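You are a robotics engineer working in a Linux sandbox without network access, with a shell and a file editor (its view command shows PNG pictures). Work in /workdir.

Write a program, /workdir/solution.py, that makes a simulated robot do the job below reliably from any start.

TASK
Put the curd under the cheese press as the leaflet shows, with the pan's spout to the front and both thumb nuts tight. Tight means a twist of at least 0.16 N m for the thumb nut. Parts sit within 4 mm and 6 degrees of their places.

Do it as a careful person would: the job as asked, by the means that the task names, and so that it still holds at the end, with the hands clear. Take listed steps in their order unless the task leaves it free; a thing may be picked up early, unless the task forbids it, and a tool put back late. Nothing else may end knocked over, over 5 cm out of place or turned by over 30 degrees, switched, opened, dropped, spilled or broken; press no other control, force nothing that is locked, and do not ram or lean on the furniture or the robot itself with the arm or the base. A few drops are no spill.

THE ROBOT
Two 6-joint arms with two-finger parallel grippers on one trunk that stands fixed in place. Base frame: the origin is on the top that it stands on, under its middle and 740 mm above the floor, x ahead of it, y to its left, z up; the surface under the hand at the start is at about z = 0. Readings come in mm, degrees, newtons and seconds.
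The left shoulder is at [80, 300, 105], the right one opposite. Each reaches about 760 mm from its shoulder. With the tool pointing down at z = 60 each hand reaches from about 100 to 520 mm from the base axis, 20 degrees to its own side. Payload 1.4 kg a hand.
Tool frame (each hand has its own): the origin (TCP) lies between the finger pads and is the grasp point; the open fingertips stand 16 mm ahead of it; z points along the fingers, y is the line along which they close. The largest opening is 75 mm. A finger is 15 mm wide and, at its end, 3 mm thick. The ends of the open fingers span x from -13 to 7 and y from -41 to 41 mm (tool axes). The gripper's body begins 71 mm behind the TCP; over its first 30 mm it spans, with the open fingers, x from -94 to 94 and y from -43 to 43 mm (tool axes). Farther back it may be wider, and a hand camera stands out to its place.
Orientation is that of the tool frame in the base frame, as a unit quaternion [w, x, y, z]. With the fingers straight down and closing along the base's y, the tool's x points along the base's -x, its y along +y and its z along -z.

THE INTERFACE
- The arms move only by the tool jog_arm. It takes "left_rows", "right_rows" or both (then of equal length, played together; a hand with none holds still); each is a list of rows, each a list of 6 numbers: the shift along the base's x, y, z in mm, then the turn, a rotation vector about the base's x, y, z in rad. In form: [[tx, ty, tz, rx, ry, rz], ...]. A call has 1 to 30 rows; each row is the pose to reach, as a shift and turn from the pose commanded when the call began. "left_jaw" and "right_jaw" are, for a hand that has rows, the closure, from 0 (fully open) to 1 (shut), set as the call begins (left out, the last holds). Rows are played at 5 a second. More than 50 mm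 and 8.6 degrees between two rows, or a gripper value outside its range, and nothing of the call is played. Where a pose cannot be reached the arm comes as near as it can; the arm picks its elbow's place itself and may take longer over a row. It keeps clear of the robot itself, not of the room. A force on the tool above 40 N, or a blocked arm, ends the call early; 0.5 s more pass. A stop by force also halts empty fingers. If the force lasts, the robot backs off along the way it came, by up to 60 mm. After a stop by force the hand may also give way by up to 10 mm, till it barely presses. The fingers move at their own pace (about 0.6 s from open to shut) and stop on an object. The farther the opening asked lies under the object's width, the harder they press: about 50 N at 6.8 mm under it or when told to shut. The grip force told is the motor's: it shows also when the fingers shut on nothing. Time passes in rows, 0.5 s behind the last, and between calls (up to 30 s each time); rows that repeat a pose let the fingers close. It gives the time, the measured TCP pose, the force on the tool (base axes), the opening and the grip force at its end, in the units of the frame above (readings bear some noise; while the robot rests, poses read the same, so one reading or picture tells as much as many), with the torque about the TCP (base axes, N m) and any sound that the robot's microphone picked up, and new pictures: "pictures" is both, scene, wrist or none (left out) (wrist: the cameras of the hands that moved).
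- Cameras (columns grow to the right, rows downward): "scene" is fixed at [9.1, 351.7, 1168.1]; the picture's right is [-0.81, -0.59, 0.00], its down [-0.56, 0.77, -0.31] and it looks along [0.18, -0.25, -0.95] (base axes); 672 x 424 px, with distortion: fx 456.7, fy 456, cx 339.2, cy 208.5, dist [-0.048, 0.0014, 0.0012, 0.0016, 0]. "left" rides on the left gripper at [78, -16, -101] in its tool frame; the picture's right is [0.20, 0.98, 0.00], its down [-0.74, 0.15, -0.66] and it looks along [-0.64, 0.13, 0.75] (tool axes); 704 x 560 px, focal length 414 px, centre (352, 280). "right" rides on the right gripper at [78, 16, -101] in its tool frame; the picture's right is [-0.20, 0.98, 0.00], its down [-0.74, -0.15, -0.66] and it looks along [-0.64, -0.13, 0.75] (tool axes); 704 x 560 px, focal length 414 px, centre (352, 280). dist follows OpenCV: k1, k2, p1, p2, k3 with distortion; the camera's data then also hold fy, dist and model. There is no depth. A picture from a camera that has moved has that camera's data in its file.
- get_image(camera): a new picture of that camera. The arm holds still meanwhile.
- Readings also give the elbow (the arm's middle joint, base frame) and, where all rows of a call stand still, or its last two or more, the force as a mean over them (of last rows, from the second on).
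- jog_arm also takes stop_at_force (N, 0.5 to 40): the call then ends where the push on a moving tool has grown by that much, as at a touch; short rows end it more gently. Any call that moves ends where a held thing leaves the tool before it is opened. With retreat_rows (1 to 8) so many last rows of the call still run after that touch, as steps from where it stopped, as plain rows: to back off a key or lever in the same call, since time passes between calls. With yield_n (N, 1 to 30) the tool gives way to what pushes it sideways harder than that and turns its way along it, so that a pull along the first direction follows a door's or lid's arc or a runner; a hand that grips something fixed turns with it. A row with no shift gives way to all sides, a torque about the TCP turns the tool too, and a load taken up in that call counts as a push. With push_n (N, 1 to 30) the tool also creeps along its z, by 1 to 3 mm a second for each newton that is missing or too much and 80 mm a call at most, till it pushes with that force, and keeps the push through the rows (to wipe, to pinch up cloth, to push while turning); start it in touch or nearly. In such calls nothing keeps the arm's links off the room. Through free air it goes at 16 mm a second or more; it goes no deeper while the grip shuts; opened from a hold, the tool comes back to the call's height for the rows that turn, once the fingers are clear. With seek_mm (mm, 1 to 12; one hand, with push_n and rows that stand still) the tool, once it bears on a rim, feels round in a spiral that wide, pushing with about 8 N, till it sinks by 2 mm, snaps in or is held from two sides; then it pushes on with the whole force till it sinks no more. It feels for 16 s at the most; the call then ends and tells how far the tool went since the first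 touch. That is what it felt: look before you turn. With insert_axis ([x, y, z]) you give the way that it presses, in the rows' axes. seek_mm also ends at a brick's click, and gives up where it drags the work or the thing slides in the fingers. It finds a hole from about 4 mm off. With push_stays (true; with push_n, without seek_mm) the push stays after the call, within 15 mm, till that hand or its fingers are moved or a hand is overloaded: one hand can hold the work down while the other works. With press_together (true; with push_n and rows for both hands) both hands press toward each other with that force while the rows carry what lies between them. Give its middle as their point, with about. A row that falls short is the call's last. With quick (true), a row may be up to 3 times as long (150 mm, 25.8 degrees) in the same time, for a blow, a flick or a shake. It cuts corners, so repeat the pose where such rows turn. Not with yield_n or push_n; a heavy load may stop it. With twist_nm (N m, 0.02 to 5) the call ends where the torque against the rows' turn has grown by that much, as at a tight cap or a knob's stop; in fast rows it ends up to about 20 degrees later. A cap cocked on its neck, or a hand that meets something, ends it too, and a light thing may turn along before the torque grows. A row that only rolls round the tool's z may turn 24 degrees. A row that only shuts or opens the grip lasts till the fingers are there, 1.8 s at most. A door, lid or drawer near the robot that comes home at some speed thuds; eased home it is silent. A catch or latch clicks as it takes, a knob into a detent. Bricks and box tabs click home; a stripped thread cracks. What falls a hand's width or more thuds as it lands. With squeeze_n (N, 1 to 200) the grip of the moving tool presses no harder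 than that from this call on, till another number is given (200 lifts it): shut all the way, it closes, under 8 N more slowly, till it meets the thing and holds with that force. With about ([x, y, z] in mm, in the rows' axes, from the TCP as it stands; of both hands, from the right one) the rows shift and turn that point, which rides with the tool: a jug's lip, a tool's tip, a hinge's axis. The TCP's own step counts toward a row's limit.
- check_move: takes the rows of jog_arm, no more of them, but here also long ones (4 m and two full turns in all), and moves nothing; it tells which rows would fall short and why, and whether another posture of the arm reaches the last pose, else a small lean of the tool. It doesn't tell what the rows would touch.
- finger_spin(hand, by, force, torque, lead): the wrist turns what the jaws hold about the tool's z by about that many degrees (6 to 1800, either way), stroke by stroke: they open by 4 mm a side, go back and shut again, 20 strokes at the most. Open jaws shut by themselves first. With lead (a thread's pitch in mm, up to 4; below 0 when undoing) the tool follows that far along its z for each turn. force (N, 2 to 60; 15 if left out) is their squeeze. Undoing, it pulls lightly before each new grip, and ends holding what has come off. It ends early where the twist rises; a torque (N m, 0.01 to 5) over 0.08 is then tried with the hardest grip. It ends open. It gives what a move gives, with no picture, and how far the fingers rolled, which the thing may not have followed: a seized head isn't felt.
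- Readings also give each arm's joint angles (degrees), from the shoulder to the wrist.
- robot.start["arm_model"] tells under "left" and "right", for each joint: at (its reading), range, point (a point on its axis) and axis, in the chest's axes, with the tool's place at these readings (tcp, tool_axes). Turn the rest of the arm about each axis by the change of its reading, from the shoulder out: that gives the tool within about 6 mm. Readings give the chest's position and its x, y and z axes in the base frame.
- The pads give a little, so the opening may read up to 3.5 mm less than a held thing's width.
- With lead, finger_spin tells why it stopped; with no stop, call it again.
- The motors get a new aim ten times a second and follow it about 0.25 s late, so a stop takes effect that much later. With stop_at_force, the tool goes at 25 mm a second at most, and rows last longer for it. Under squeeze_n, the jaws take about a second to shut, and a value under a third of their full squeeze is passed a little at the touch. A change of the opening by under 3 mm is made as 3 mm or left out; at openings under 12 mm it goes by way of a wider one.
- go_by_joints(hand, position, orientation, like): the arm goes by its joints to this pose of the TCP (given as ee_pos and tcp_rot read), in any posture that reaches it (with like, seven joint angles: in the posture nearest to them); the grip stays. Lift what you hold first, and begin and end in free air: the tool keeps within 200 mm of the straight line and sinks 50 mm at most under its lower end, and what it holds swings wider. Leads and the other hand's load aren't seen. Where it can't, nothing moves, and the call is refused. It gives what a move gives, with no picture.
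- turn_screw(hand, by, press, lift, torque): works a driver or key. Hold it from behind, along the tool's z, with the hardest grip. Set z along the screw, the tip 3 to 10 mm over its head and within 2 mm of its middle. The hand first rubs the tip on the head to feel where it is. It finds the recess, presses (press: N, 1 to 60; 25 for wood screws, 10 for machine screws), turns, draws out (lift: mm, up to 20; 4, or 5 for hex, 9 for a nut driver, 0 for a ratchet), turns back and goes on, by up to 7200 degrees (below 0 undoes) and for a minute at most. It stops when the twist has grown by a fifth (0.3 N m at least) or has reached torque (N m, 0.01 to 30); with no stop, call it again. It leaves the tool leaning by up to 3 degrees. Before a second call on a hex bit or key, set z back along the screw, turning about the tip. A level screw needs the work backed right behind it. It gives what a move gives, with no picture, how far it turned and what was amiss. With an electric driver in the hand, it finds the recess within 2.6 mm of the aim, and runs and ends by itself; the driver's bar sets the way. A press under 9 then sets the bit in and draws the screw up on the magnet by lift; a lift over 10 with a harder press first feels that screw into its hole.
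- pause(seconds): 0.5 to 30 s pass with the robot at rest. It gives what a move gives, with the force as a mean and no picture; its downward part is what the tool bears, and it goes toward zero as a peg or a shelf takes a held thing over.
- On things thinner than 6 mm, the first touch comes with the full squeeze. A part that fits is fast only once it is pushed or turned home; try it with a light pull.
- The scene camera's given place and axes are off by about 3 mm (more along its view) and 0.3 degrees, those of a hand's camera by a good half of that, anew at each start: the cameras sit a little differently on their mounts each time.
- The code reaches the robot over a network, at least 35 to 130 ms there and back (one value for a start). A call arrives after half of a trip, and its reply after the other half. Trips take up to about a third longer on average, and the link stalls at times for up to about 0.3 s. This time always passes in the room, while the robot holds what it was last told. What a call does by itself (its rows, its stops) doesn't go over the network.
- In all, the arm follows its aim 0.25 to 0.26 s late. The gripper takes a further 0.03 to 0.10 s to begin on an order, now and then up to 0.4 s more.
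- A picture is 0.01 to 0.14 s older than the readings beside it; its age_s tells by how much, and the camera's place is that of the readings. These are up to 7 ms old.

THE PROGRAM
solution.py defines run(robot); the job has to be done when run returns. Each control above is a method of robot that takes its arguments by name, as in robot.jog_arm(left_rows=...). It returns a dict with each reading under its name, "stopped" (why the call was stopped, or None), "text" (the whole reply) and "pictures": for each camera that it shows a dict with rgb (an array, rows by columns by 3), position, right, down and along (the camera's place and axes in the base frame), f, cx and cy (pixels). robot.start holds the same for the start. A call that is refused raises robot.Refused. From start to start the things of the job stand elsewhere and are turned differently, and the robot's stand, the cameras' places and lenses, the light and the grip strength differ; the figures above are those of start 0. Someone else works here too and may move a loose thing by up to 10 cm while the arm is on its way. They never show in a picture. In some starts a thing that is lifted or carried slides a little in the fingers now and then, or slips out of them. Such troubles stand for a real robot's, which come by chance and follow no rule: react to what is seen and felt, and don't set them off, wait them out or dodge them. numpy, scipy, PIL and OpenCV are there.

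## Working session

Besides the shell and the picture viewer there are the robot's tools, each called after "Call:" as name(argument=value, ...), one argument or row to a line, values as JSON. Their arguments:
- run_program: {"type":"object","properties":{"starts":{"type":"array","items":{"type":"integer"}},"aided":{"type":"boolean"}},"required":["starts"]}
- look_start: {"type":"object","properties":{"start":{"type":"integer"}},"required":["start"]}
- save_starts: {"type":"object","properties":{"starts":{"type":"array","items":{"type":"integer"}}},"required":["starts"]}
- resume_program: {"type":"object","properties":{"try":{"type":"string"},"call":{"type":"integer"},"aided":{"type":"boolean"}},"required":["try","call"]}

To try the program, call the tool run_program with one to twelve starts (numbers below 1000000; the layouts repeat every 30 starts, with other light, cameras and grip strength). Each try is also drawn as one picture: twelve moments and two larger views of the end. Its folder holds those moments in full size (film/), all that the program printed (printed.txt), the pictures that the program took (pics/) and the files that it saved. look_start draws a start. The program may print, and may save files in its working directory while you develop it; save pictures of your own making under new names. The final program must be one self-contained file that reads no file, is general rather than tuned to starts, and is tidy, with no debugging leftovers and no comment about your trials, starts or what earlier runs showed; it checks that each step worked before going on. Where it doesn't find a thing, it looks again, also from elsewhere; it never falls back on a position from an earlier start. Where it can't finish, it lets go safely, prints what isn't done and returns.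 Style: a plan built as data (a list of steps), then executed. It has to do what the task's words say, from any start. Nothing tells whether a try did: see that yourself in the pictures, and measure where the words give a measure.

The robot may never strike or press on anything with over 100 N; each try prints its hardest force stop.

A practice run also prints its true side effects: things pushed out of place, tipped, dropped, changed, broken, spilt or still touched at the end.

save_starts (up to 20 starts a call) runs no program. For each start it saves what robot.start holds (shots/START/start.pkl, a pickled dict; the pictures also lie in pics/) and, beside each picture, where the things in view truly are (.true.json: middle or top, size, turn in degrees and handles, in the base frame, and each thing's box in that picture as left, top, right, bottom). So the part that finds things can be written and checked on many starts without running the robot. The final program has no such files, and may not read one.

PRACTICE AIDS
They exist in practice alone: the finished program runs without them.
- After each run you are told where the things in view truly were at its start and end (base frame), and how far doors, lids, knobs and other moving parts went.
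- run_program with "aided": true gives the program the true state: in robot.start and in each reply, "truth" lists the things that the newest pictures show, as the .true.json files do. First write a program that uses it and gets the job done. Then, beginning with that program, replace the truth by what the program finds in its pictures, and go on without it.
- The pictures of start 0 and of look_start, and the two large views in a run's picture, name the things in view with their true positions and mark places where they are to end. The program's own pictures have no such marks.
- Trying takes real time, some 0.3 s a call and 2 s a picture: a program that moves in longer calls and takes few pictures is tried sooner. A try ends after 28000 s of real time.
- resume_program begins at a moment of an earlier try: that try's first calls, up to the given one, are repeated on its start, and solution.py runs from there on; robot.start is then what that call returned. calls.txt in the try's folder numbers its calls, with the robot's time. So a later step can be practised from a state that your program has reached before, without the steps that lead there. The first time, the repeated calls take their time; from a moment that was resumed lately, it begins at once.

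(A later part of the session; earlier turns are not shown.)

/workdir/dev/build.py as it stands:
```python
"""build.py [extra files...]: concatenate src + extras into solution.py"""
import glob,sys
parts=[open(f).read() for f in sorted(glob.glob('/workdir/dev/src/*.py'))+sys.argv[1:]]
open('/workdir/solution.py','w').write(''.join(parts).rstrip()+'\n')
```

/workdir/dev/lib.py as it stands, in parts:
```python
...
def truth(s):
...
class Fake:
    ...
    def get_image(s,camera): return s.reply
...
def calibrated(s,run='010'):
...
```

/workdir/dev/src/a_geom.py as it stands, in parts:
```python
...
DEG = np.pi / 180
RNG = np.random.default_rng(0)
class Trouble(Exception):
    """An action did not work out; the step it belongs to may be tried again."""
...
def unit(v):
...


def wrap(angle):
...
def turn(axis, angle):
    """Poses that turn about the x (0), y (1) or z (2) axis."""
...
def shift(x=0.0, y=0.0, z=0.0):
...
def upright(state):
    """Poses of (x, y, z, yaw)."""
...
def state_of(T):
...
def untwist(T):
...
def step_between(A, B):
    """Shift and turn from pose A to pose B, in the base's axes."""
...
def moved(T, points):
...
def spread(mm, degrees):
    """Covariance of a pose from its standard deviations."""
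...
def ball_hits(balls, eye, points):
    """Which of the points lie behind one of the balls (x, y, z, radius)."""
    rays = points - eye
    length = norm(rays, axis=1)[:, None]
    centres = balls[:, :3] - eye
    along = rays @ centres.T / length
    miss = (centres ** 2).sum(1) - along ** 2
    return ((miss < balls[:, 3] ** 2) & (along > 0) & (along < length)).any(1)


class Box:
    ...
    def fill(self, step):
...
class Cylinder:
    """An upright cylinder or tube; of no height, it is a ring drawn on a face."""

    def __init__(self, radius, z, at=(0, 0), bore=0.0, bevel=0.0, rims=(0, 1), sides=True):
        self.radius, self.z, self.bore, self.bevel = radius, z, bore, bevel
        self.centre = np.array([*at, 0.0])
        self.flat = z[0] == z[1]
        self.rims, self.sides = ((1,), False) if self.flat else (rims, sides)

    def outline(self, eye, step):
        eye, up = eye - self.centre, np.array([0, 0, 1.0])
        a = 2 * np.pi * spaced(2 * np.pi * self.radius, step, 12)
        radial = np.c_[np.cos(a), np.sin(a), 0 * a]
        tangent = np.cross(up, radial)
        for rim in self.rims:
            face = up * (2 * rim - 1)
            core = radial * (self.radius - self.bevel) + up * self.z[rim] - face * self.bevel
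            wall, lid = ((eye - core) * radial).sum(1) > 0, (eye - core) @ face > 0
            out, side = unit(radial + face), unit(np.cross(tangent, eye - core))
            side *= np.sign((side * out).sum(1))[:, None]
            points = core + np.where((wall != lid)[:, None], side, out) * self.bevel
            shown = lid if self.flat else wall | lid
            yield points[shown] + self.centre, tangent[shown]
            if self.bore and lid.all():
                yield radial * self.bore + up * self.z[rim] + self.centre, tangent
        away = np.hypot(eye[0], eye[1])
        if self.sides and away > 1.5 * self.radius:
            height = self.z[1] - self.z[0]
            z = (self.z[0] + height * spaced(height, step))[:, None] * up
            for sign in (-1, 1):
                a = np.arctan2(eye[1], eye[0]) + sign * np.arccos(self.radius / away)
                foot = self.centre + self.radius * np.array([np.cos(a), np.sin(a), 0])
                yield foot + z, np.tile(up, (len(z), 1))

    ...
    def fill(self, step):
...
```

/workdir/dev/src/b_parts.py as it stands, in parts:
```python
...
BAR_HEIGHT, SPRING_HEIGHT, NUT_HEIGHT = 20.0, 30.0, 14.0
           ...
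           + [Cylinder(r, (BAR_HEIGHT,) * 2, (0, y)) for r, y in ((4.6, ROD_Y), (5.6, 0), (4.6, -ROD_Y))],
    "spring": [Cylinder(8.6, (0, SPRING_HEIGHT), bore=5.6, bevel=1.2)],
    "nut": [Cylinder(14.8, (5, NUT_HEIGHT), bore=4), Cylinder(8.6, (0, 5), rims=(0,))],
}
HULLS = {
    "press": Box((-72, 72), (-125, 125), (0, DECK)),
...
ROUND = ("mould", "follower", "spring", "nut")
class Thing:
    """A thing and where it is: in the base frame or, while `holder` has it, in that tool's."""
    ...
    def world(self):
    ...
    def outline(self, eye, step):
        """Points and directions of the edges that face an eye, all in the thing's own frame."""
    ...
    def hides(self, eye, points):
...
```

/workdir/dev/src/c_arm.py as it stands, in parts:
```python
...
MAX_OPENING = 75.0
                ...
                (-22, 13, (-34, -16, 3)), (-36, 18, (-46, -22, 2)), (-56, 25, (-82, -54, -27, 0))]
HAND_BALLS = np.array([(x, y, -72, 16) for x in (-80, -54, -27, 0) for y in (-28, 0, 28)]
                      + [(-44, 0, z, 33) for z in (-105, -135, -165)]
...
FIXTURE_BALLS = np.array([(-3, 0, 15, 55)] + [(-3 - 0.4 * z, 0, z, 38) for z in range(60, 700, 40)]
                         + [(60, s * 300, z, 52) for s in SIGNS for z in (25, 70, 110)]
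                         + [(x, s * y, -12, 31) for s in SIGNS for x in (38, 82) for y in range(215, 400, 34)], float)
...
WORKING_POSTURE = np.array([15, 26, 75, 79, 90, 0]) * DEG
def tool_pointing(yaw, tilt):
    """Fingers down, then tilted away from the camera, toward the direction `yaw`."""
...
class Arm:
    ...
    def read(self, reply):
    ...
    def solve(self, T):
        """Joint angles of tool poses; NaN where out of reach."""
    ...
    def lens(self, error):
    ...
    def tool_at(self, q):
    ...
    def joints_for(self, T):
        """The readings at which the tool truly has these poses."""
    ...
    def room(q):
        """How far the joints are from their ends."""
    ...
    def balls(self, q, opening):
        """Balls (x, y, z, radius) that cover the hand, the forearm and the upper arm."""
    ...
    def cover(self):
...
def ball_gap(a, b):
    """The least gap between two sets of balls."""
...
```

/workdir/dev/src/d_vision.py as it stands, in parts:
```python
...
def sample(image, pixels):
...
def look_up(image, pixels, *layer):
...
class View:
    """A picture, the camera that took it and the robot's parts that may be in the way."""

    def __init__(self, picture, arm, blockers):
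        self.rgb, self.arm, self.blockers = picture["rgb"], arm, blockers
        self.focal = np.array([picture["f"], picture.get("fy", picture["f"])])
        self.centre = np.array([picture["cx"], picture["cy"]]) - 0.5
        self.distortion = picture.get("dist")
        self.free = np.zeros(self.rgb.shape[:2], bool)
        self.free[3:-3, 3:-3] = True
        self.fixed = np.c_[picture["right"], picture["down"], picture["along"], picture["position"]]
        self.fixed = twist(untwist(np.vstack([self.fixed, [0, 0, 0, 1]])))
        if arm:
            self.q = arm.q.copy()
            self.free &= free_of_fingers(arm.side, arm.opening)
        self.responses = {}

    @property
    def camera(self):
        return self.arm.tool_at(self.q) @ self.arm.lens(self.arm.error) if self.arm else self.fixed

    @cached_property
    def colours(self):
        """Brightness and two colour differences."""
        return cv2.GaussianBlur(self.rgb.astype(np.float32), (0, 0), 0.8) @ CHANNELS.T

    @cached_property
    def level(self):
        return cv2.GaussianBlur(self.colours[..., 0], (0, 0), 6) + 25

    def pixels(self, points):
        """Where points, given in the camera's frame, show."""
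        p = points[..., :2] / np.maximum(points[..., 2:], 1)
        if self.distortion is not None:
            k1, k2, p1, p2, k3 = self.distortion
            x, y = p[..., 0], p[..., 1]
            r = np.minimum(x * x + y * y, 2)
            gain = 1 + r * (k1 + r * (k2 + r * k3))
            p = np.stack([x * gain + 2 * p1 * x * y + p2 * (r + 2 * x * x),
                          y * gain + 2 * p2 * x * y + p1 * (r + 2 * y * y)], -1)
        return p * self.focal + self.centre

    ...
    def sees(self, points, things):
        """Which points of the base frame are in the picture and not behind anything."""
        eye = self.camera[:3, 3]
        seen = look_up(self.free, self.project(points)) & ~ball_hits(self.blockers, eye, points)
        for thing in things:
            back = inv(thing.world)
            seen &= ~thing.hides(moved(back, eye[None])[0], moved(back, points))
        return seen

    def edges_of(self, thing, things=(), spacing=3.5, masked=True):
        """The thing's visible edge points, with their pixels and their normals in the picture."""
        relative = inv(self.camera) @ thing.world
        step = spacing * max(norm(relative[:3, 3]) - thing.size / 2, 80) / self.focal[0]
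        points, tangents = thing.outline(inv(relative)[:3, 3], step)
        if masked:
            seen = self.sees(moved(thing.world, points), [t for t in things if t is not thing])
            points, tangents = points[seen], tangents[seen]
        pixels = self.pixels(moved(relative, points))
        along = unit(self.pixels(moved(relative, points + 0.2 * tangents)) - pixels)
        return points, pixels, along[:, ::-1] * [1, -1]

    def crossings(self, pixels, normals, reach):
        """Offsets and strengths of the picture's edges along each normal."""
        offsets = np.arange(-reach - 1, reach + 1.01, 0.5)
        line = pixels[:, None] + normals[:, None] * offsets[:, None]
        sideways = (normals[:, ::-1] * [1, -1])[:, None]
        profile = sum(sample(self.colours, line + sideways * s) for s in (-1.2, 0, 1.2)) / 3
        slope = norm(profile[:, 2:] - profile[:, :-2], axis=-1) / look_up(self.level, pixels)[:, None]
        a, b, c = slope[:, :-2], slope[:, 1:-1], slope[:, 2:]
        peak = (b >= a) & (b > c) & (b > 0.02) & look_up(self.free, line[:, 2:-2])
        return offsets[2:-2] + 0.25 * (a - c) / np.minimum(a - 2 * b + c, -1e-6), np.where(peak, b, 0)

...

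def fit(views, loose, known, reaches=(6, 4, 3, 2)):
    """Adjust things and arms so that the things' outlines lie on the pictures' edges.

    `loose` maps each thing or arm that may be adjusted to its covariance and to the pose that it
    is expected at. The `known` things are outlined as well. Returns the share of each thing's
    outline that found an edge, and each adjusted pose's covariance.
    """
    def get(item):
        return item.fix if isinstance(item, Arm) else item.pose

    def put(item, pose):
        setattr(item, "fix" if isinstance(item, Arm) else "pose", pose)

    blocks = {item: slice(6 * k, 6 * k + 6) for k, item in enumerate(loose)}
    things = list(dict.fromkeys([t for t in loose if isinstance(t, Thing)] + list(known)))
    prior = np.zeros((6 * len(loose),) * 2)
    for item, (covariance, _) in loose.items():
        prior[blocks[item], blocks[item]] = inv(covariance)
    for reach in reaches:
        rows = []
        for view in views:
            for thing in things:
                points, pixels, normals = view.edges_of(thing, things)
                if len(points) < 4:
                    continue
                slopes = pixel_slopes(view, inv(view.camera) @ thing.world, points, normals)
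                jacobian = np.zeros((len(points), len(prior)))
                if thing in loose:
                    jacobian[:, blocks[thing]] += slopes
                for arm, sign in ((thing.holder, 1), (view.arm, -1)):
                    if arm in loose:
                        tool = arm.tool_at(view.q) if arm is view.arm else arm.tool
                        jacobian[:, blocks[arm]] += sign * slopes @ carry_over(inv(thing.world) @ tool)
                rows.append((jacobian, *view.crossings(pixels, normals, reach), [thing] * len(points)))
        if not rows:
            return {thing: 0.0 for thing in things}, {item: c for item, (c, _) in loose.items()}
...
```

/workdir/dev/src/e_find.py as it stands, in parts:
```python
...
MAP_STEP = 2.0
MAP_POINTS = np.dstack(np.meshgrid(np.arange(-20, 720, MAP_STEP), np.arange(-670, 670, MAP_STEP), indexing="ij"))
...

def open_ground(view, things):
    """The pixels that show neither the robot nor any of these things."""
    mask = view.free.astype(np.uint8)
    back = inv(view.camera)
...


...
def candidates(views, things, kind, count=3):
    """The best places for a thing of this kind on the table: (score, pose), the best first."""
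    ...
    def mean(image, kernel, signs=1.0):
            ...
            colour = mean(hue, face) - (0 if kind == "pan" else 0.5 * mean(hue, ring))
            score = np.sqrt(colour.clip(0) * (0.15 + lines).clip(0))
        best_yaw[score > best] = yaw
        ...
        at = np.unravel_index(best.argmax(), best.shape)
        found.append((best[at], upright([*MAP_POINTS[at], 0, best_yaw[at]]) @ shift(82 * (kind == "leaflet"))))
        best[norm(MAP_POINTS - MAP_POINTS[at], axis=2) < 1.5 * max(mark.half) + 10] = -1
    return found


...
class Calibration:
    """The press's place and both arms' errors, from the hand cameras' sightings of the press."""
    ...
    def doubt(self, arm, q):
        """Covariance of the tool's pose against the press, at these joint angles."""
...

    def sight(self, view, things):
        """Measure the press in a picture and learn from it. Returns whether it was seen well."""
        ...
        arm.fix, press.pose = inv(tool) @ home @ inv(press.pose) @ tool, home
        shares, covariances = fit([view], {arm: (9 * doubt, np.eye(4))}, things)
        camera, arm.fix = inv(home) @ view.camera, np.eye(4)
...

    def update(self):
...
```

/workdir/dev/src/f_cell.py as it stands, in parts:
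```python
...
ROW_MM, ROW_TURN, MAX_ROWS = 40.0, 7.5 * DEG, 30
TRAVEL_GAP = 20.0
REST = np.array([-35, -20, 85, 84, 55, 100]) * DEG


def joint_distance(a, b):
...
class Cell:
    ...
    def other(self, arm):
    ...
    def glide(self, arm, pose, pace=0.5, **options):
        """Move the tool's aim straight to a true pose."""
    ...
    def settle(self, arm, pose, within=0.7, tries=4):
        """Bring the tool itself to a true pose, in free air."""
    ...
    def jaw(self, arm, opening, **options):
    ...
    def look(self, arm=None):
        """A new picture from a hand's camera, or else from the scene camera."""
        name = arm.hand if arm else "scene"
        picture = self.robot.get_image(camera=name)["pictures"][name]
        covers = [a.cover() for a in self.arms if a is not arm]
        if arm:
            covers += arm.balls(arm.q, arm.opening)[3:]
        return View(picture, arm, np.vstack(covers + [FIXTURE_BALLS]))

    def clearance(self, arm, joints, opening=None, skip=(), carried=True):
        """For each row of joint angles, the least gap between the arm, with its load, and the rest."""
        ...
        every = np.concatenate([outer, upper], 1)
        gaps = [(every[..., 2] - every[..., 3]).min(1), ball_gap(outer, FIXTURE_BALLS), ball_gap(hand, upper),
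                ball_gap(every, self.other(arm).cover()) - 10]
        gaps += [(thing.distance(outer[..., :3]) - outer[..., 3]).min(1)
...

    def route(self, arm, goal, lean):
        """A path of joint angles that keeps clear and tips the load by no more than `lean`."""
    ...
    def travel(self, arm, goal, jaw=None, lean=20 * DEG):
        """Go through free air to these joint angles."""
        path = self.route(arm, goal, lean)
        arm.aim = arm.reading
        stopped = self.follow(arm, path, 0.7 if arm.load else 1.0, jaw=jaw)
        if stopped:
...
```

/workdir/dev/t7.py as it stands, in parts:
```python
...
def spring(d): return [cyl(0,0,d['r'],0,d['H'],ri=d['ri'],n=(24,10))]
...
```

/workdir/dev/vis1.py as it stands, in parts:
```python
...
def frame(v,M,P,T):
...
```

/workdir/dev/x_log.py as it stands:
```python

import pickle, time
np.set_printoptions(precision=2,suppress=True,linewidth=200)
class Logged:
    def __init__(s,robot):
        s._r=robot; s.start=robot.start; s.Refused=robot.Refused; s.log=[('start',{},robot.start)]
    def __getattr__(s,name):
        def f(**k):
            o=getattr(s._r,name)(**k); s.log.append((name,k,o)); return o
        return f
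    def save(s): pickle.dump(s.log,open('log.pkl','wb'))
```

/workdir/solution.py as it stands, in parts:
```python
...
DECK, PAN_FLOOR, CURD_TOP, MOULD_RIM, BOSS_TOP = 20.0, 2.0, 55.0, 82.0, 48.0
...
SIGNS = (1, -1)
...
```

View /workdir/dev/v.png

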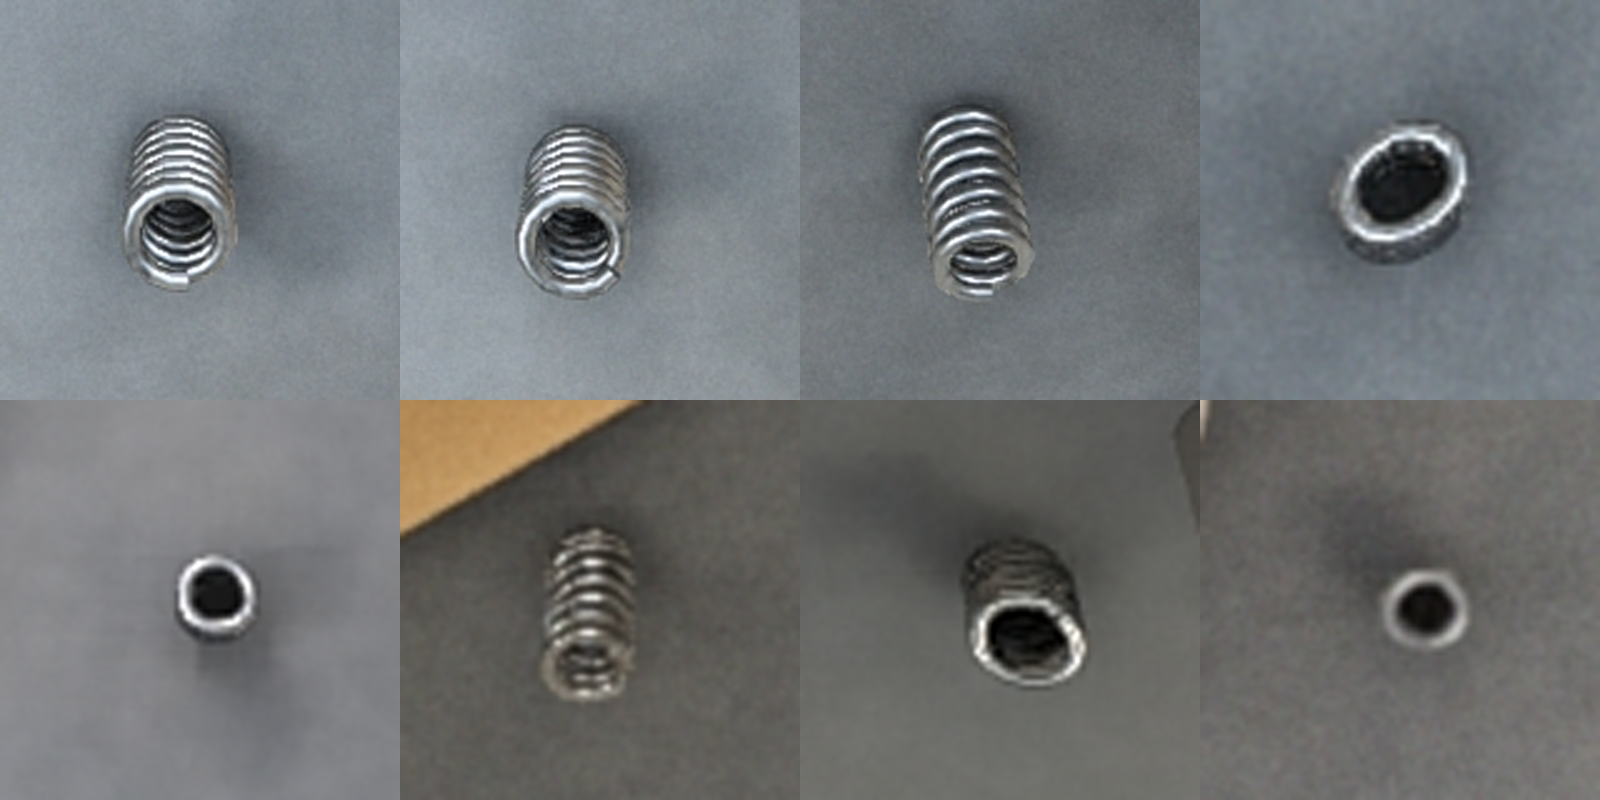

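```bash
cd /workdir/dev; python - <<'E'
s=open('src/a_geom.py').read()
s=s.replace("bore=0.0, bevel=0.0, rims=(0, 1), sides=True):\n        self.radius, self.z, self.bore, self.bevel = radius, z, bore, bevel",
"bore=0.0, bevel=0.0, rims=(0, 1), sides=True, creases=True):\n        self.radius, self.z, self.bore, self.bevel, self.creases = radius, z, bore, bevel, creases")
s=s.replace("shown = lid if self.flat else wall | lid","shown = lid if self.flat else wall | lid if self.creases else wall != lid")
s=s.replace("if self.bore and lid.all():","if self.bore and self.creases and lid.all():")
open('src/a_geom.py','w').write(s)

s=open('src/b_parts.py').read()
s=s.replace('Cylinder(8.6, (0, SPRING_HEIGHT), bore=5.6, bevel=1.2)','Cylinder(9, (0, SPRING_HEIGHT), bore=5.6, bevel=1, creases=False)')
a=s.index("HULLS = {"); b=s.index("ROUND = ")
s=s[:a]+s[b:]
open('src/b_parts.py','w').write(s)

s=open('src/d_vision.py').read()
s=s.replace('''    def __init__(self, picture, arm, blockers):
''','''    def __init__(self, picture, arm, blockers, q=None):
''').replace("self.q = arm.q.copy()","self.q = arm.q if q is None else q")
s=s.replace('''    def pixels(self, points):
''','''    @cached_property
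    def busy(self):
        """Bright where the picture is full of fine detail, as on a coil spring."""
        gx, gy = (cv2.Sobel(self.colours[..., 0], cv2.CV_32F, *d) / 8 for d in ((1, 0), (0, 1)))
        detail = (np.hypot(gx, gy) / self.level / 0.04 - 0.4).clip(0, 1)
        disc = cv2.getStructuringElement(cv2.MORPH_ELLIPSE, (7, 7))
        blobs = cv2.morphologyEx(cv2.morphologyEx(detail, cv2.MORPH_CLOSE, disc), cv2.MORPH_OPEN, disc)
        return (cv2.GaussianBlur(cv2.erode(blobs, np.ones((3, 3))), (0, 0), 1) * self.level / 2)[..., None]

    def pixels(self, points):
''')
s=s.replace("def crossings(self, pixels, normals, reach):","def crossings(self, thing, pixels, normals, reach):")
s=s.replace("        profile = sum(sample(self.colours,","        image = self.busy if thing.kind == \"spring\" else self.colours\n        profile = sum(sample(image,")
s=s.replace("*view.crossings(pixels, normals, reach)","*view.crossings(thing, pixels, normals, reach)")
s=s.replace("def fit(views, loose, known, reaches=(6, 4, 3, 2)):","def fit(views, loose, known=(), reaches=(6, 4, 3, 2)):")
open('src/d_vision.py','w').write(s)

s=open('src/e_find.py').read()
s=s.replace('''            score = np.sqrt(colour.clip(0) * (0.15 + lines).clip(0))''','''            score = np.sqrt(colour.clip(0) * (lines + (-0.1 if kind == "pan" else 0.15)).clip(0))''')
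s=s.replace('''        found.append((best[at], upright([*MAP_POINTS[at], 0, best_yaw[at]]) @ shift(82 * (kind == "leaflet"))))
''','''        pose = upright([*MAP_POINTS[at], 0, best_yaw[at]])
        if kind == "leaflet":
            pose = pose @ shift(82)
        if kind == "pan":
            turned = pose @ turn(2, np.arange(4) * np.pi / 2)
            cells = (moved(turned, SPOUT_OUTLINE)[..., :2] - MAP_POINTS[0, 0]) / MAP_STEP
            pose = turned[look_up(edge, cells[..., ::-1]).sum(1).argmax()]
        found.append((best[at], pose))
''')
s=s.replace('''

def open_ground''','''SPOUT_OUTLINE = np.array([(x, y, 0) for x in (-72, -76, -80, -84) for y in (-12, 12)]
                         + [(-84, y, 0) for y in (-6, 0, 6)])


def open_ground''')
s=s.replace('''    def sight(self, view, things):''','''    def sight(self, view, things=()):''')
s=s.replace("fit([view], {arm: (9 * doubt, np.eye(4))}, things)","fit([view], {arm: (9 * doubt, np.eye(4))}, [press, *things])")
open('src/e_find.py','w').write(s)

s=open('src/f_cell.py').read()
s=s.replace('''        picture = self.robot.get_image(camera=name)["pictures"][name]
        covers = [a.cover() for a in self.arms if a is not arm]
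        if arm:
            covers += arm.balls(arm.q, arm.opening)[3:]
        return View(picture, arm, np.vstack(covers + [FIXTURE_BALLS]))
''','''        picture = self.robot.get_image(camera=name)["pictures"][name]
        return View(picture, arm, self.blockers(arm))

    def blockers(self, arm):
        covers = [a.cover() for a in self.arms if a is not arm]
        return np.vstack(covers + [FIXTURE_BALLS] + (arm.balls(arm.q, arm.opening)[3:] if arm else []))
''')
s=s.replace('''        path = self.route(arm, goal, lean)
        arm.aim = arm.reading
''','''        path = self.route(arm, goal, lean)
        arm.aim, arm.fix = arm.reading, np.eye(4)
''')
s=s.replace('''        gaps = [(every[..., 2] - every[..., 3]).min(1), ball_gap''','''        gaps = [(every[..., 2] - every[..., 3]).min(1) + sink, (BOUNDS - abs(every[..., :2])).min((1, 2)),
                ball_gap''').replace("ball_gap(hand, upper),\n                ball_gap(every","ball_gap(hand, upper), ball_gap(every")
s=s.replace("skip=(), carried=True):","skip=(), carried=True, sink=0):")
s=s.replace("TRAVEL_GAP = 20.0\n","TRAVEL_GAP = 20.0\nBOUNDS = np.array([760, 740])\n")
s=s.rstrip()+'''

    def park(self, arm):
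        if joint_distance(arm.q, REST) > 40:
            self.travel(arm, REST)


'''
open('src/f_cell.py','w').write(s)
E
cat > src/g_watch.py <<'E'
# ---------------------------------------------------------------- knowing where things are

RAISED = np.array([0, -10, 75, 75, 90, 0]) * DEG
OVERHEAD = np.array([(swing, -20, 85, 84, 55, 100) for swing in (-75, -47, -19, 9, 37)]) * DEG
SLANTED = np.array([(48, -20, 86, 85, 90, 0), (80, -25, 95, 84, 125, -90)]) * DEG
LOOSE_KINDS = ("mould", "bar", "follower", "pan", "nut", "nut", "spring", "spring")
GOOD_SCORE, GOOD_SHARE = 0.4, 0.5
ON_TABLE = spread((6, 6, 1.2), (0.3, 0.3, 3))


class Watcher(Cell):
    """Finds and measures the things."""

    def __init__(self, robot):
        super().__init__(robot)
        self.press = self.calibration = None

    def sweep(self, postures):
        views = []
        for arm in self.arms:
            self.park(self.other(arm))
            for posture in postures:
                self.travel(arm, posture, jaw=None if arm.load else 0)
                views.append(self.look(arm))
            self.park(arm)
        return views + [self.look()]

    def survey(self):
        """Look the table over from above, calibrate the arms on the press and find every part."""
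        for arm in self.arms:
            self.travel(arm, RAISED, jaw=0)
        views = self.sweep(np.vstack([OVERHEAD, SLANTED]))
        score, pose = candidates(views, [], "press")[0]
        if score < 0.3:
            raise Trouble("the press was not found")
        self.press = Thing("press", pose)
        self.calibration = Calibration(self.arms, self.press)
        slab = moved(pose, self.press.solids[0].fill(20))
        shown = {view: view.sees(slab, []).mean() for view in views if view.arm}
        for view in sorted(shown, key=shown.get, reverse=True):
            if shown[view] > 0.4:
                self.calibration.sight(view)
        if min(map(len, self.calibration.sightings.values())) < 2:
            raise Trouble("the press was not seen well enough")
        self.things = [self.press]
        for kind in ("leaflet",) + LOOSE_KINDS:
            self.things.append(Thing(kind, shift(z=-1000)))
            self.locate(self.things[-1], views)

    def locate(self, thing, views, within=np.inf):
        """Find a thing on the table in these pictures. Returns whether it was found."""
        others = [t for t in self.things if t is not thing and t.world[2, 3] > -100]
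        for score, pose in candidates(views, others, thing.kind):
            if score > GOOD_SCORE and norm((pose - thing.pose)[:2, 3]) < within:
                thing.pose = pose
                self.measure([v for v in views if v.arm], {thing: ON_TABLE})
                return True
        return False

    def measure(self, views, doubts):
        """Refine things, each within its covariance. Returns the share of each outline that was found."""
        loose = {thing: (doubt, thing.pose) for thing, doubt in doubts.items()}
        return fit(views, loose, [], self.things)[0]

    def measure_at_press(self, views, doubts):
        """The same, with the hands' poses measured against the press and what is mounted on it."""
        loose = {t: (spread(0.4, 0.25), t.pose) for t in self.things if t.mounted}
        loose.update({thing: (doubt, thing.pose) for thing, doubt in doubts.items()})
        loose.update({v.arm: (2 * self.calibration.doubt(v.arm, v.q), np.eye(4)) for v in views})
        return fit(views, loose, [self.press], self.things)

    def viewpoint(self, arm, thing, points, keep_out=None, across=None, distance=(150, 280)):
        """Joint angles from which the arm's camera sees these points of a thing well."""
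        count, centre = 12000, points.mean(0)
        azimuth, roll = RNG.uniform(-np.pi, np.pi, (2, count))
        dip, away = RNG.uniform(12, 70, count) * DEG, RNG.uniform(*distance, count)
        cameras = (shift(*centre) @ turn(2, azimuth) @ turn(1, np.pi / 2 + dip) @ shift(z=-away)
                   @ turn(2, roll) @ turn(0, RNG.uniform(-22, -8, count) * DEG))
        joints = arm.joints_for(cameras @ inv(arm.lens(arm.error)))
        merit = -away / 400 - joint_distance(joints, arm.q) / 6000 - abs(dip - 35 * DEG) / 3
        if across is not None:
            merit += 0.7 * norm(np.cross(unit(centre - cameras[:, :3, 3]), across)[:, 2:], axis=1)
        order = [k for k in np.argsort(-np.nan_to_num(merit, nan=-9)) if arm.room(joints[k]) > 4 * DEG][:400]
        if order:
            clear = self.clearance(arm, joints[order]) > TRAVEL_GAP + 5
            if keep_out is not None:
                clear &= ball_gap(np.concatenate(arm.balls(joints[order], 0), 1), keep_out) > TRAVEL_GAP + 10
            order = np.array(order)[clear][:60]
        if not len(order):
            return None
        picture, blockers = self.robot.start["pictures"][arm.hand], self.blockers(arm)
        rest = [t for t in self.things if t is not thing]
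        shown = [View(picture, arm, blockers, joints[k]).sees(points, rest).mean() for k in order]
        return joints[order[np.argmax(merit[order] + 2 * np.array(shown))]]


E
python - <<'E'
s=open('/workdir/dev/src/d_vision.py').read()
s=s.replace("def fit(views, loose, known=(), reaches=(6, 4, 3, 2)):","def fit(views, loose, known=(), around=(), reaches=(6, 4, 3, 2)):")
s=s.replace("The `known` things are outlined as well. Returns the share of each thing's\n    outline that found an edge, and each adjusted pose's covariance.","The `known` things are outlined as well; those `around` only hide others.\n    Returns the share of each thing's outline that found an edge, and each adjusted pose's covariance.")
s=s.replace("view.edges_of(thing, things)\n                if len(points) < 4","view.edges_of(thing, {*things, *around})\n                if len(points) < 4")
s=s.replace('''        points, tangents = thing.outline(inv(relative)[:3, 3], step)
        if masked:
            seen = self.sees(moved(thing.world, points), [t for t in things if t is not thing])
            points, tangents = points[seen], tangents[seen]
''','''        points, tangents = thing.outline(inv(relative)[:3, 3], step)
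        seen = self.sees(moved(thing.world, points), [t for t in things if t is not thing])
        points, tangents = points[seen], tangents[seen]
''').replace("spacing=3.5, masked=True)","spacing=3.5)")
s=s.replace('''        for thing in things:
            back = inv(thing.world)
            seen &= ~thing.hides(moved(back, eye[None])[0], moved(back, points))
''','''        for thing in things:
            back = inv(thing.world)
            near = seen & ball_hits(np.r_[thing.world[:3, 3], thing.size][None], eye, points + 4 * (points - eye))
            if near.any():
                seen[near] = ~thing.hides(moved(back, eye[None])[0], moved(back, points[near]))
''')
open('/workdir/dev/src/d_vision.py','w').write(s)
s=open('/workdir/dev/src/a_geom.py').read()
s=s.replace("    return ((miss < balls[:, 3] ** 2) & (along > 0) & (along < length)).any(1)","    return ((miss < balls[:, 3] ** 2) & (along > -balls[:, 3]) & (along < length)).any(1)")
open('/workdir/dev/src/a_geom.py','w').write(s)
E
cat > t24.py <<'E'
exec(open('/workdir/dev/lib.py').read())
for s in map(int,sys.argv[1:]):
    c,views,press=calibrated(s); w=Watcher(c.robot); w.arms=c.arms; w.things=[press]; t0=time.time(); tr=truth(s); txt=''
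    off=np.round(press.pose[:2,3]/5)*0
    for kind in ("leaflet",)+LOOSE_KINDS:
        t=Thing(kind,shift(z=-1000)); w.things.append(t); ok=w.locate(t,views); p=t.pose
        u=min([t for t in tr if t.kind==kind],key=lambda t:norm(t.pose[:2,3]-p[:2,3]))
        txt+=f" {kind[:3]}{'' if ok else 'MISS'}{(p-u.pose)[:3,3].round().astype(int)}"+('' if kind in ROUND else f'{wrap(state_of(p)-state_of(u.pose))[3]/DEG:.0f}')
    print(s,txt,round(time.time()-t0))
E
python t24.py 0 1 2 3 4 & python t24.py 5 6 7 8 9; wait
```

```text
0  lea[2 0 1]-0 mou[ 1  0 -1] bar[ 3  0 -2]180 fol[ 2 -1  0] pan[ 2  0 -1]-1 nut[ 2  0 -2] nut[ 2  0 -2] spr[ 1 -1  0] spr[ 2 -1  0] 14
1  lea[ 0 -2  1]0 mou[ 0 -2 -1] bar[ 1 -2 -1]0 fol[ 1 -2  0] pan[ 0 -2 -2]-1 nut[-1  0 -2] nut[ 0 -1 -2] spr[-1 -1  0] spr[ 0 -2  0] 14
2  lea[2 1 1]1 mou[ 1  0 -1] bar[ 0  1 -2]-180 fol[0 1 0] pan[ 0  0 -2]-0 nut[-1  1 -1] nut[-1  1 -2] spr[3 0 0] spr[2 0 0] 14
3  lea[ 4 -1  0]-1 mou[ 2  1 -1] bar[ 3  0 -2]-0 fol[2 0 0] pan[ 3  1 -2]-1 nut[ 4  2 -2] nut[ 4 -2  0] spr[2 2 0] spr[ 2 -1 -1] 13
4  lea[ 3 -4  1]0 mou[ 1 -3  0] bar[ 2 -4 -2]-0 fol[ 2 -2  1] pan[ 0 -4 -2]-0 nut[  0 -10   0] nut[ 0 -1 -2] spr[ 2 -3  0] spr[ 0 -3  0] 12
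5  lea[ 2 -1  1]0 mou[ 1 -1 -2] bar[ 3  1 -2]1 fol[ 1 -1  0] pan[ 2  0 -1]0 nut[ 2  0 -1] nut[ 3  0 -1] spr[1 0 0] spr[1 0 0] 15
6  lea[1 2 1]0 mou[ 1  1 -1] bar[ 0  1 -1]-179 fol[ 1 -1  0] pan[-1  0 -1]0 nut[-1 -1 -1] nut[-2  0 -1] spr[0 0 0] spr[ 1 -1  0] 15
7  lea[ 1 -4  1]0 mou[ 0 -3 -1] bar[ 1 -4  0]179 fol[ 0 -4  1] pan[ 1 -3 -2]-1 nut[ 1 -3 -1] nut[ 0 -3 -1] spr[ 0 -4  0] spr[-1 -2  0] 14
8  lea[ 0 -4  1]-1 mou[ 0 -3 -1] bar[ 3 -3 -1]-180 fol[ 0 -5 -2] pan[ 2 -2 -1]0 nut[2 2 0] nut[ 3 -2 -2] spr[ 0 -2  0] spr[ 0 -2  0] 13
9  lea[ 1 -4  1]0 mou[ 2 -5 -1] bar[ 0 -4 -1]0 fol[-1 -3  1] pan[ 1 -3 -2]-1 nut[ 1 -3 -2] nut[ 0 -3 -2] spr[-166  -99    0] spr[-1 -4  0] 12
```

```bash
cd /workdir/dev; python - <<'E'
s=open('src/f_cell.py').read()
s=s.replace('''    def clearance(self, arm, joints, opening=None, skip=(), carried=True, sink=0):
        """For each row of joint angles, the least gap between the arm, with its load, and the rest."""
        hand, wrist, fore, upper = arm.balls(joints, arm.opening if opening is None else opening)
        if arm.load and carried:
''','''    def clearance(self, arm, joints, opening=None, skip=(), tips=0):
        """For each row of joint angles, the least gap between the arm, with its load, and the rest.

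        With `tips`, the load is left out and the finger tips count as that much farther away.
        """
        hand, wrist, fore, upper = arm.balls(joints, arm.opening if opening is None else opening)
        hand[:, :TIP_BALLS, 3] -= tips
        if arm.load and not tips:
''').replace(".min(1) + sink,",".min(1),")
open('src/f_cell.py','w').write(s)
s=open('src/c_arm.py').read()
s=s.replace("HAND_BALLS = np","TIP_BALLS = 24\nHAND_BALLS = np")
open('src/c_arm.py','w').write(s)
s=open('src/g_watch.py').read()
s=s.replace("spread((6, 6, 1.2),","spread((6, 6, 0.5),")
open('src/g_watch.py','w').write(s)
E
cat > src/h_work.py <<'E'
# ---------------------------------------------------------------- picking up and putting in

Grip = namedtuple("Grip", "width opening squeeze places")
# Places are (x, y, z, yaw in degrees) in the part's frame; the fingers close across the yaw.
GRIPS = {
    "pan": Grip(2, 18, 200, [(x, s * 63, 13, yaw) for s in SIGNS for x in (-22, 0, 22) for yaw in (0, 180)]
                + [(x, y, 13, yaw) for x, y in ((57, -22), (57, 0), (57, 22), (-57, -30), (-57, 30))
                   for yaw in (90, -90)]),
    "mould": Grip(3, 22, 200, [(0, s * 43.5, MOULD_RIM - 9, 0) for s in SIGNS]),
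    "follower": Grip(42, 62, 200, [(0, 0, BOSS_TOP - 9, 0)]),
    "bar": Grip(30, 50, 200, [(0, -s * y, 11, s * 90) for s in SIGNS for y in (0, 18, 36, 50)]),
    "spring": Grip(18, 40, 15, [(0, 0, 19, 0)]),
    "nut": Grip(30, 48, 200, [(0, 0, 10, 0)]),
}
TILTS = np.arange(0, 42, 5) * DEG
PAD = shift(z=-10)
FAR_LOOK, NEAR_LOOK, LIFT, HOVER, BACK_OFF = 100, 35, 35, 22, 45
IN_HAND = spread(1.5, 1.5)


def symmetries(kind):
    count = 24 if kind in ROUND else 2 if kind == "bar" else 1
    return turn(2, np.arange(count) * 2 * np.pi / count)


def grasps(kind):
    """Tool poses in the part's frame."""
    places = upright(np.array(GRIPS[kind].places) * [1, 1, 1, DEG])
    return (places[:, None] @ tool_pointing(0, TILTS) @ PAD).reshape(-1, 4, 4)


class Worker(Watcher):
    """Picks parts up and puts them in their places."""

    def ease(self, arm, part, poses, opening):
        """For each list of tool poses, how comfortably the arm takes them all: 0 is barely, 1 is well."""
        joints = arm.joints_for(poses)
        ease = ((arm.room(joints).min(-1) / DEG - 2) / 12).clip(None, 1)
        fine = ease > 0
        if fine.any():
            gaps = self.clearance(arm, joints[fine].reshape(-1, 6), opening, [part], tips=12)
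            ease[fine] = np.minimum(ease[fine], (gaps.reshape(fine.sum(), -1).min(1) - 8) / 14)
        return ease

    def pick_ease(self, arm, part, tools):
        poses = [tools @ shift(z=-back) for back in (0, NEAR_LOOK, FAR_LOOK)] + [shift(z=LIFT) @ tools]
        return self.ease(arm, part, np.stack(poses, -3), GRIPS[part.kind].opening)

    def place_ease(self, arm, part, tools, entry):
        poses = [shift(z=up) @ tools for up in (0, entry / 2, entry + HOVER)] + [tools @ shift(z=-BACK_OFF)]
        return self.ease(arm, part, np.stack(poses, -3), GRIPS[part.kind].opening)

    def plan_grasp(self, arm, part, seat, entry):
        """The best grasp for taking the part to its seat: (ease, grasp in the part's frame)."""
        held = grasps(part.kind)
        turned = symmetries(part.kind) @ held[:, None]
        picking = self.pick_ease(arm, part, part.pose @ (turned if part.kind in ROUND else held[:, None]))
        placing = self.place_ease(arm, part, seat @ turned, entry).max(1)
        ease = np.minimum(picking, placing[:, None])
        reach = arm.joints_for(part.pose @ turned[:, :ease.shape[1]])
        merit = (ease + 0.2 * (picking + placing[:, None]) + 0.5 * -held[:, None, 2, 2]
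                 - 0.08 * np.nan_to_num(abs(reach[..., 5]) + 2 * abs(reach[..., 4] - np.pi / 2)))
        best = np.unravel_index(np.where(ease > 0, merit, ease - 9).argmax(), ease.shape)
        return ease[best], turned[best]

    def pick(self, arm, part, grasp):
        """Look closely, grip and lift. Returns False if the part is no longer where it was."""
        grip, expected = GRIPS[part.kind], part.pose
        self.travel(arm, arm.joints_for(part.pose @ grasp @ shift(z=-FAR_LOOK)), jaw=grip.opening)
        for back in (NEAR_LOOK, 0):
            share = self.measure([self.look(arm)], {part: ON_TABLE})[part]
            print("   look", round(share, 2), untwist(inv(expected) @ part.pose) / [1, 1, 1, DEG, DEG, DEG])
            if share < GOOD_SHARE:
                part.pose = expected
                return False
            if part.kind in ROUND:
                part.pose = upright(np.r_[part.pose[:3, 3], state_of(expected)[3]])
            expected = part.pose
            arm.aim = arm.reading
            if self.glide(arm, part.pose @ grasp @ shift(z=-back - 3 * (not back)), stop_at_force=None if back else 6):
                raise Trouble(f"the hand met something by the {part.kind}")
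        self.settle(arm, part.pose @ grasp, 1.0, 3)
        before = arm.tool
        self.jaw(arm, 0, squeeze_n=grip.squeeze)
        print("   grip", arm.opening, step_between(before, arm.tool) / [1, 1, 1, DEG, DEG, DEG], arm.force)
        if abs(arm.opening - grip.width + 1.5) > 4:
            raise Trouble(f"the grip missed the {part.kind}")
        part.holder, part.pose, arm.load = arm, inv(arm.tool) @ part.pose, part
        self.glide(arm, shift(z=LIFT) @ arm.tool, 0.3)
        was = part.pose
        share = self.measure([self.look(arm)], {part: IN_HAND})[part]
        print("   held", round(share, 2), untwist(inv(was) @ part.pose) / [1, 1, 1, DEG, DEG, DEG], arm.opening, arm.force,
              step_between(arm.aim, arm.reading)[:3])
        return True

    def align(self, arm, helper, seat, up):
        """Hold the part exactly above its seat, by both hands' cameras."""
        part = arm.load
        for _ in range(3):
            self.settle(arm, shift(z=up) @ seat() @ inv(part.pose))
            was = part.world
            views = [self.look(a) for a in (arm, helper) if a]
            shares, covariances = self.measure_at_press(views, {part: IN_HAND})
            miss = untwist(inv(shift(z=up) @ seat()) @ part.world)
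            print("   align", {t.kind: round(s, 2) for t, s in shares.items()}, miss / [1, 1, 1, DEG, DEG, DEG],
                  np.sqrt(np.diag(covariances[part]))[:3], [untwist(v.arm.fix)[:3] for v in views])
            debug(self, views)
            if norm(miss[:2]) < 0.8:
                break

    def put(self, arm, seat, entry):
        part, helper = arm.load, self.other(arm)
        turns = symmetries(part.kind)
        tools = seat @ turns @ inv(part.pose)
        ease = self.place_ease(arm, part, tools, entry)
        away = np.nan_to_num(joint_distance(arm.joints_for(tools), WORKING_POSTURE))
        best = (ease - away / 4000).argmax()
        seat = seat @ turns[best]
        print("   place ease", ease[best])
        above = shift(z=entry + HOVER) @ tools[best]
        self.travel(arm, arm.joints_for(above))
        course = arm.joints_for(np.array([above, tools[best], tools[best] @ shift(z=-BACK_OFF)]))
        keep_out = np.concatenate(arm.balls(course, MAX_OPENING), 1).reshape(-1, 4)
        points = moved(shift(z=entry + 4) @ seat, part.body)
        sight = unit(seat[:3, 3] - (above @ arm.mount)[:3, 3])
        posture = self.viewpoint(helper, part, points, keep_out, sight)
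        self.travel(helper, posture, jaw=0)
        self.align(arm, helper, lambda: seat, entry + 4)
        self.settle(arm, shift(z=entry + 3) @ seat @ inv(part.pose), 0.5)
        stopped = self.glide(arm, shift(z=-entry - 4.5) @ arm.tool_at(arm.solve(arm.aim)), 0.15, stop_at_force=4)
        print("   down", stopped, untwist(inv(seat) @ part.world) / [1, 1, 1, DEG, DEG, DEG], arm.force)
        self.jaw(arm, GRIPS[part.kind].opening, squeeze_n=200)
        part.pose, part.holder, arm.load = part.world, None, None
        arm.aim = arm.reading
        self.glide(arm, arm.tool @ shift(z=-BACK_OFF))
        views = [self.look(a) for a in (arm, helper)]
        shares, covariances = self.measure_at_press(views, {part: spread(2, 1.5)})
        debug(self, views)
        print("   end", {t.kind: round(s, 2) for t, s in shares.items()}, untwist(inv(seat) @ part.pose) / [1, 1, 1, DEG, DEG, DEG])
        part.mounted = True
        self.park(helper)


E
cat >> x_log.py <<'E'
_n=[0]
def draw(v,things,z=2,col=(0,0,255),occ=None):
    im=cv2.resize(v.rgb[...,::-1],None,fx=z,fy=z,interpolation=cv2.INTER_CUBIC)
    for t in things:
        for u in v.edges_of(t,things if occ is None else occ)[1]:
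            cv2.circle(im,tuple(np.round(((u+.5)*z-.5)*8).astype(int)),7,col,-1,cv2.LINE_AA,3)
    return im
def debug(c,views):
    _n[0]+=1; cv2.imwrite(f'dbg{_n[0]:02d}.jpg',np.hstack([draw(v,c.things)[:900][::-1,::-1] for v in views]))
E
cat > x_run.py <<'E'
def run(robot):
    robot=Logged(robot); w=Worker(robot); t0=time.process_time()
    try:
        w.survey(); print('survey',time.process_time()-t0)
        get=lambda k:[t for t in w.things if t.kind==k and not t.mounted][0]
        on=lambda k:[t for t in w.things if t.kind==k and t.mounted][0]
        flat=lambda t,z:upright(np.r_[t.pose[:2,3],z,state_of(w.press.pose)[3]])
        for kind,seat,entry in (('pan',lambda:flat(w.press,20),7),('mould',lambda:flat(on('pan'),22),6),('follower',lambda:flat(on('mould'),77),27),('bar',lambda:flat(w.press,125),71),
                ('spring',lambda:flat(w.press,145)@shift(y=95),51),('spring',lambda:flat(w.press,145)@shift(y=-95),51)):
            part=get(kind); S=seat()
            for a in w.arms: w.park(a)
            plans=[w.plan_grasp(a,part,S,entry) for a in w.arms]; k=int(np.argmax([p[0] for p in plans])); arm=w.arms[k]
            print(kind,arm.hand,[round(p[0],2) for p in plans],'tilt',np.arccos(-plans[k][1][2,2])/DEG,plans[k][1][:3,3],round(time.process_time()-t0))
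            assert w.pick(arm,part,plans[k][1])
            w.put(arm,S,entry)
    finally: robot.save()
E
python build.py x_log.py x_run.py
```

```text
(no output)
```

Call:
run_program(
  starts=[0],
)

```text
start 0: the program crashed; ended at 261 s after 125 calls; force stops 0; side effects: press follower is still touched; picture: runs/011_start0/film.png
truly, at the start (base frame, mm): whey pan middle [357.0, 241.0, 10.0], turned -58.0 degrees; curd mould middle [451.0, -131.0, 41.0], turned -114.0 degrees; wooden follower middle [467.0, -289.0, 32.0], turned 40.0 degrees; cross bar middle [406.0, 459.0, 10.0], turned 156.0 degrees; coil spring middle [155.0, -105.0, 15.0], turned -171.0 degrees; coil spring middle [262.0, -212.0, 15.0], turned -6.0 degrees; thumb nut middle [213.0, 364.0, 7.0], turned 73.0 degrees; thumb nut middle [338.0, 365.0, 7.0], turned 90.0 degrees; leaflet middle [642.0, 8.0, 133.0], turned -87.0 degrees
truly, at the end (base frame, mm): whey pan middle [281.0, -22.0, 36.0], turned -90.0 degrees; curd mould middle [295.0, -19.0, 74.0], turned -179.0 degrees; wooden follower middle [296.0, -22.0, 161.0], turned 114.0 degrees; cross bar middle [406.0, 459.0, 10.0], turned 156.0 degrees; coil spring middle [155.0, -105.0, 15.0], turned -171.0 degrees; coil spring middle [262.0, -212.0, 15.0], turned -6.0 degrees; thumb nut middle [213.0, 364.0, 7.0], turned 73.0 degrees; leaflet middle [642.0, 8.0, 133.0], turned -87.0 degrees
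float64(1.0), np.float64(1.0)] tilt 35.00000000000002 [26.7  34.81 81.19] 37
   look 0.9 [-0.76  1.24 -1.24  0.38  0.22  0.  ]
   look 0.83 [ 0.36 -0.45 -0.49  0.23  0.07  0.  ]
   grip 3.6 [-1.89  0.26  1.41  0.23  0.3   0.03] [ 0.3 -1.   0.5]
   held 0.73 [-1.26  2.1   1.27  0.18 -0.47 -0.  ] 3.6 [-1.  -0.2 -4.8] [ -6.38   8.05 -19.23]
   place ease 1.0
   align {'pan': np.float64(0.64), 'mould': np.float64(0.74), 'press': np.float64(0.88)} [ 2.22 -1.14  4.61 -0.74 -0.94  0.05] [0.14 0.17 0.07] [array([ 0.35,  1.62, -0.  ]), array([-0.25,  0.39,  0.22])]
   align {'pan': np.float64(0.63), 'mould': np.float64(0.87), 'press': np.float64(0.86)} [ 2.37 -1.61  4.99 -0.88 -0.42 -0.06] [0.12 0.14 0.06] [array([-1.07,  1.19, -0.61]), array([-0.33,  0.42,  0.18])]
   align {'pan': np.float64(0.65), 'mould': np.float64(0.88), 'press': np.float64(0.87)} [ 2.51 -1.83  4.7  -1.02 -0.67  0.01] [0.12 0.14 0.07] [array([-1.68,  1.27, -1.3 ]), array([-0.2 ,  0.43,  0.13])]
   down stopped in row 3 (left hand): the force on the tool changed by as much as was asked; the commanded pose now lies on the row's line, as far along as the tool got [-0.7   1.02 14.53 -0.41 -0.38  0.37] [0.4 2.  2.3]
   end {'pan': np.float64(0.6), 'mould': np.float64(0.32), 'press': np.float64(0.89)} [-1.5   0.2  14.14 -1.55 -1.65  0.48]
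follower right [np.float64(-4.94), np.float64(0.6)] tilt 15.000000000000018 [-2.59  0.   48.66] 42
   look 0.91 [-0.51  0.3   0.52 -0.05  0.15 -0.  ]
   look 0.91 [-0.34  0.15  0.31 -0.    0.13 -0.  ]
   grip 40.6 [-0.1  -0.2  -0.32 -0.21 -0.   -0.15] [-1.1 -0.8  1.8]
   held 0.9 [-0.26 -0.62  0.52 -0.21  0.19  0.  ] 40.6 [-0.6 -0.5 -1.5] [-1.57 -0.08 -8.85]
   place ease 0.5808704914953812
Traceback (most recent call last):
  File "solution.py", line 1337, in run
    w.put(arm,S,entry)
    ~~~~~^^^^^^^^^^^^^
  File "solution.py", line 1286, in put
    self.travel(helper, posture, jaw=0)
    ~~~~~~~~~~~^^^^^^^^^^^^^^^^^^^^^^^^
  File "solution.py", line 1053, in travel
    path = self.route(arm, goal, lean)
  File "solution.py", line 1002, in route
    ends = np.array([arm.q, goal])
ValueError: setting an array element with a sequence. The requested array has an inhomogeneous shape after 1 dimensions. The detected shape was (2,) + inhomogeneous part.
```

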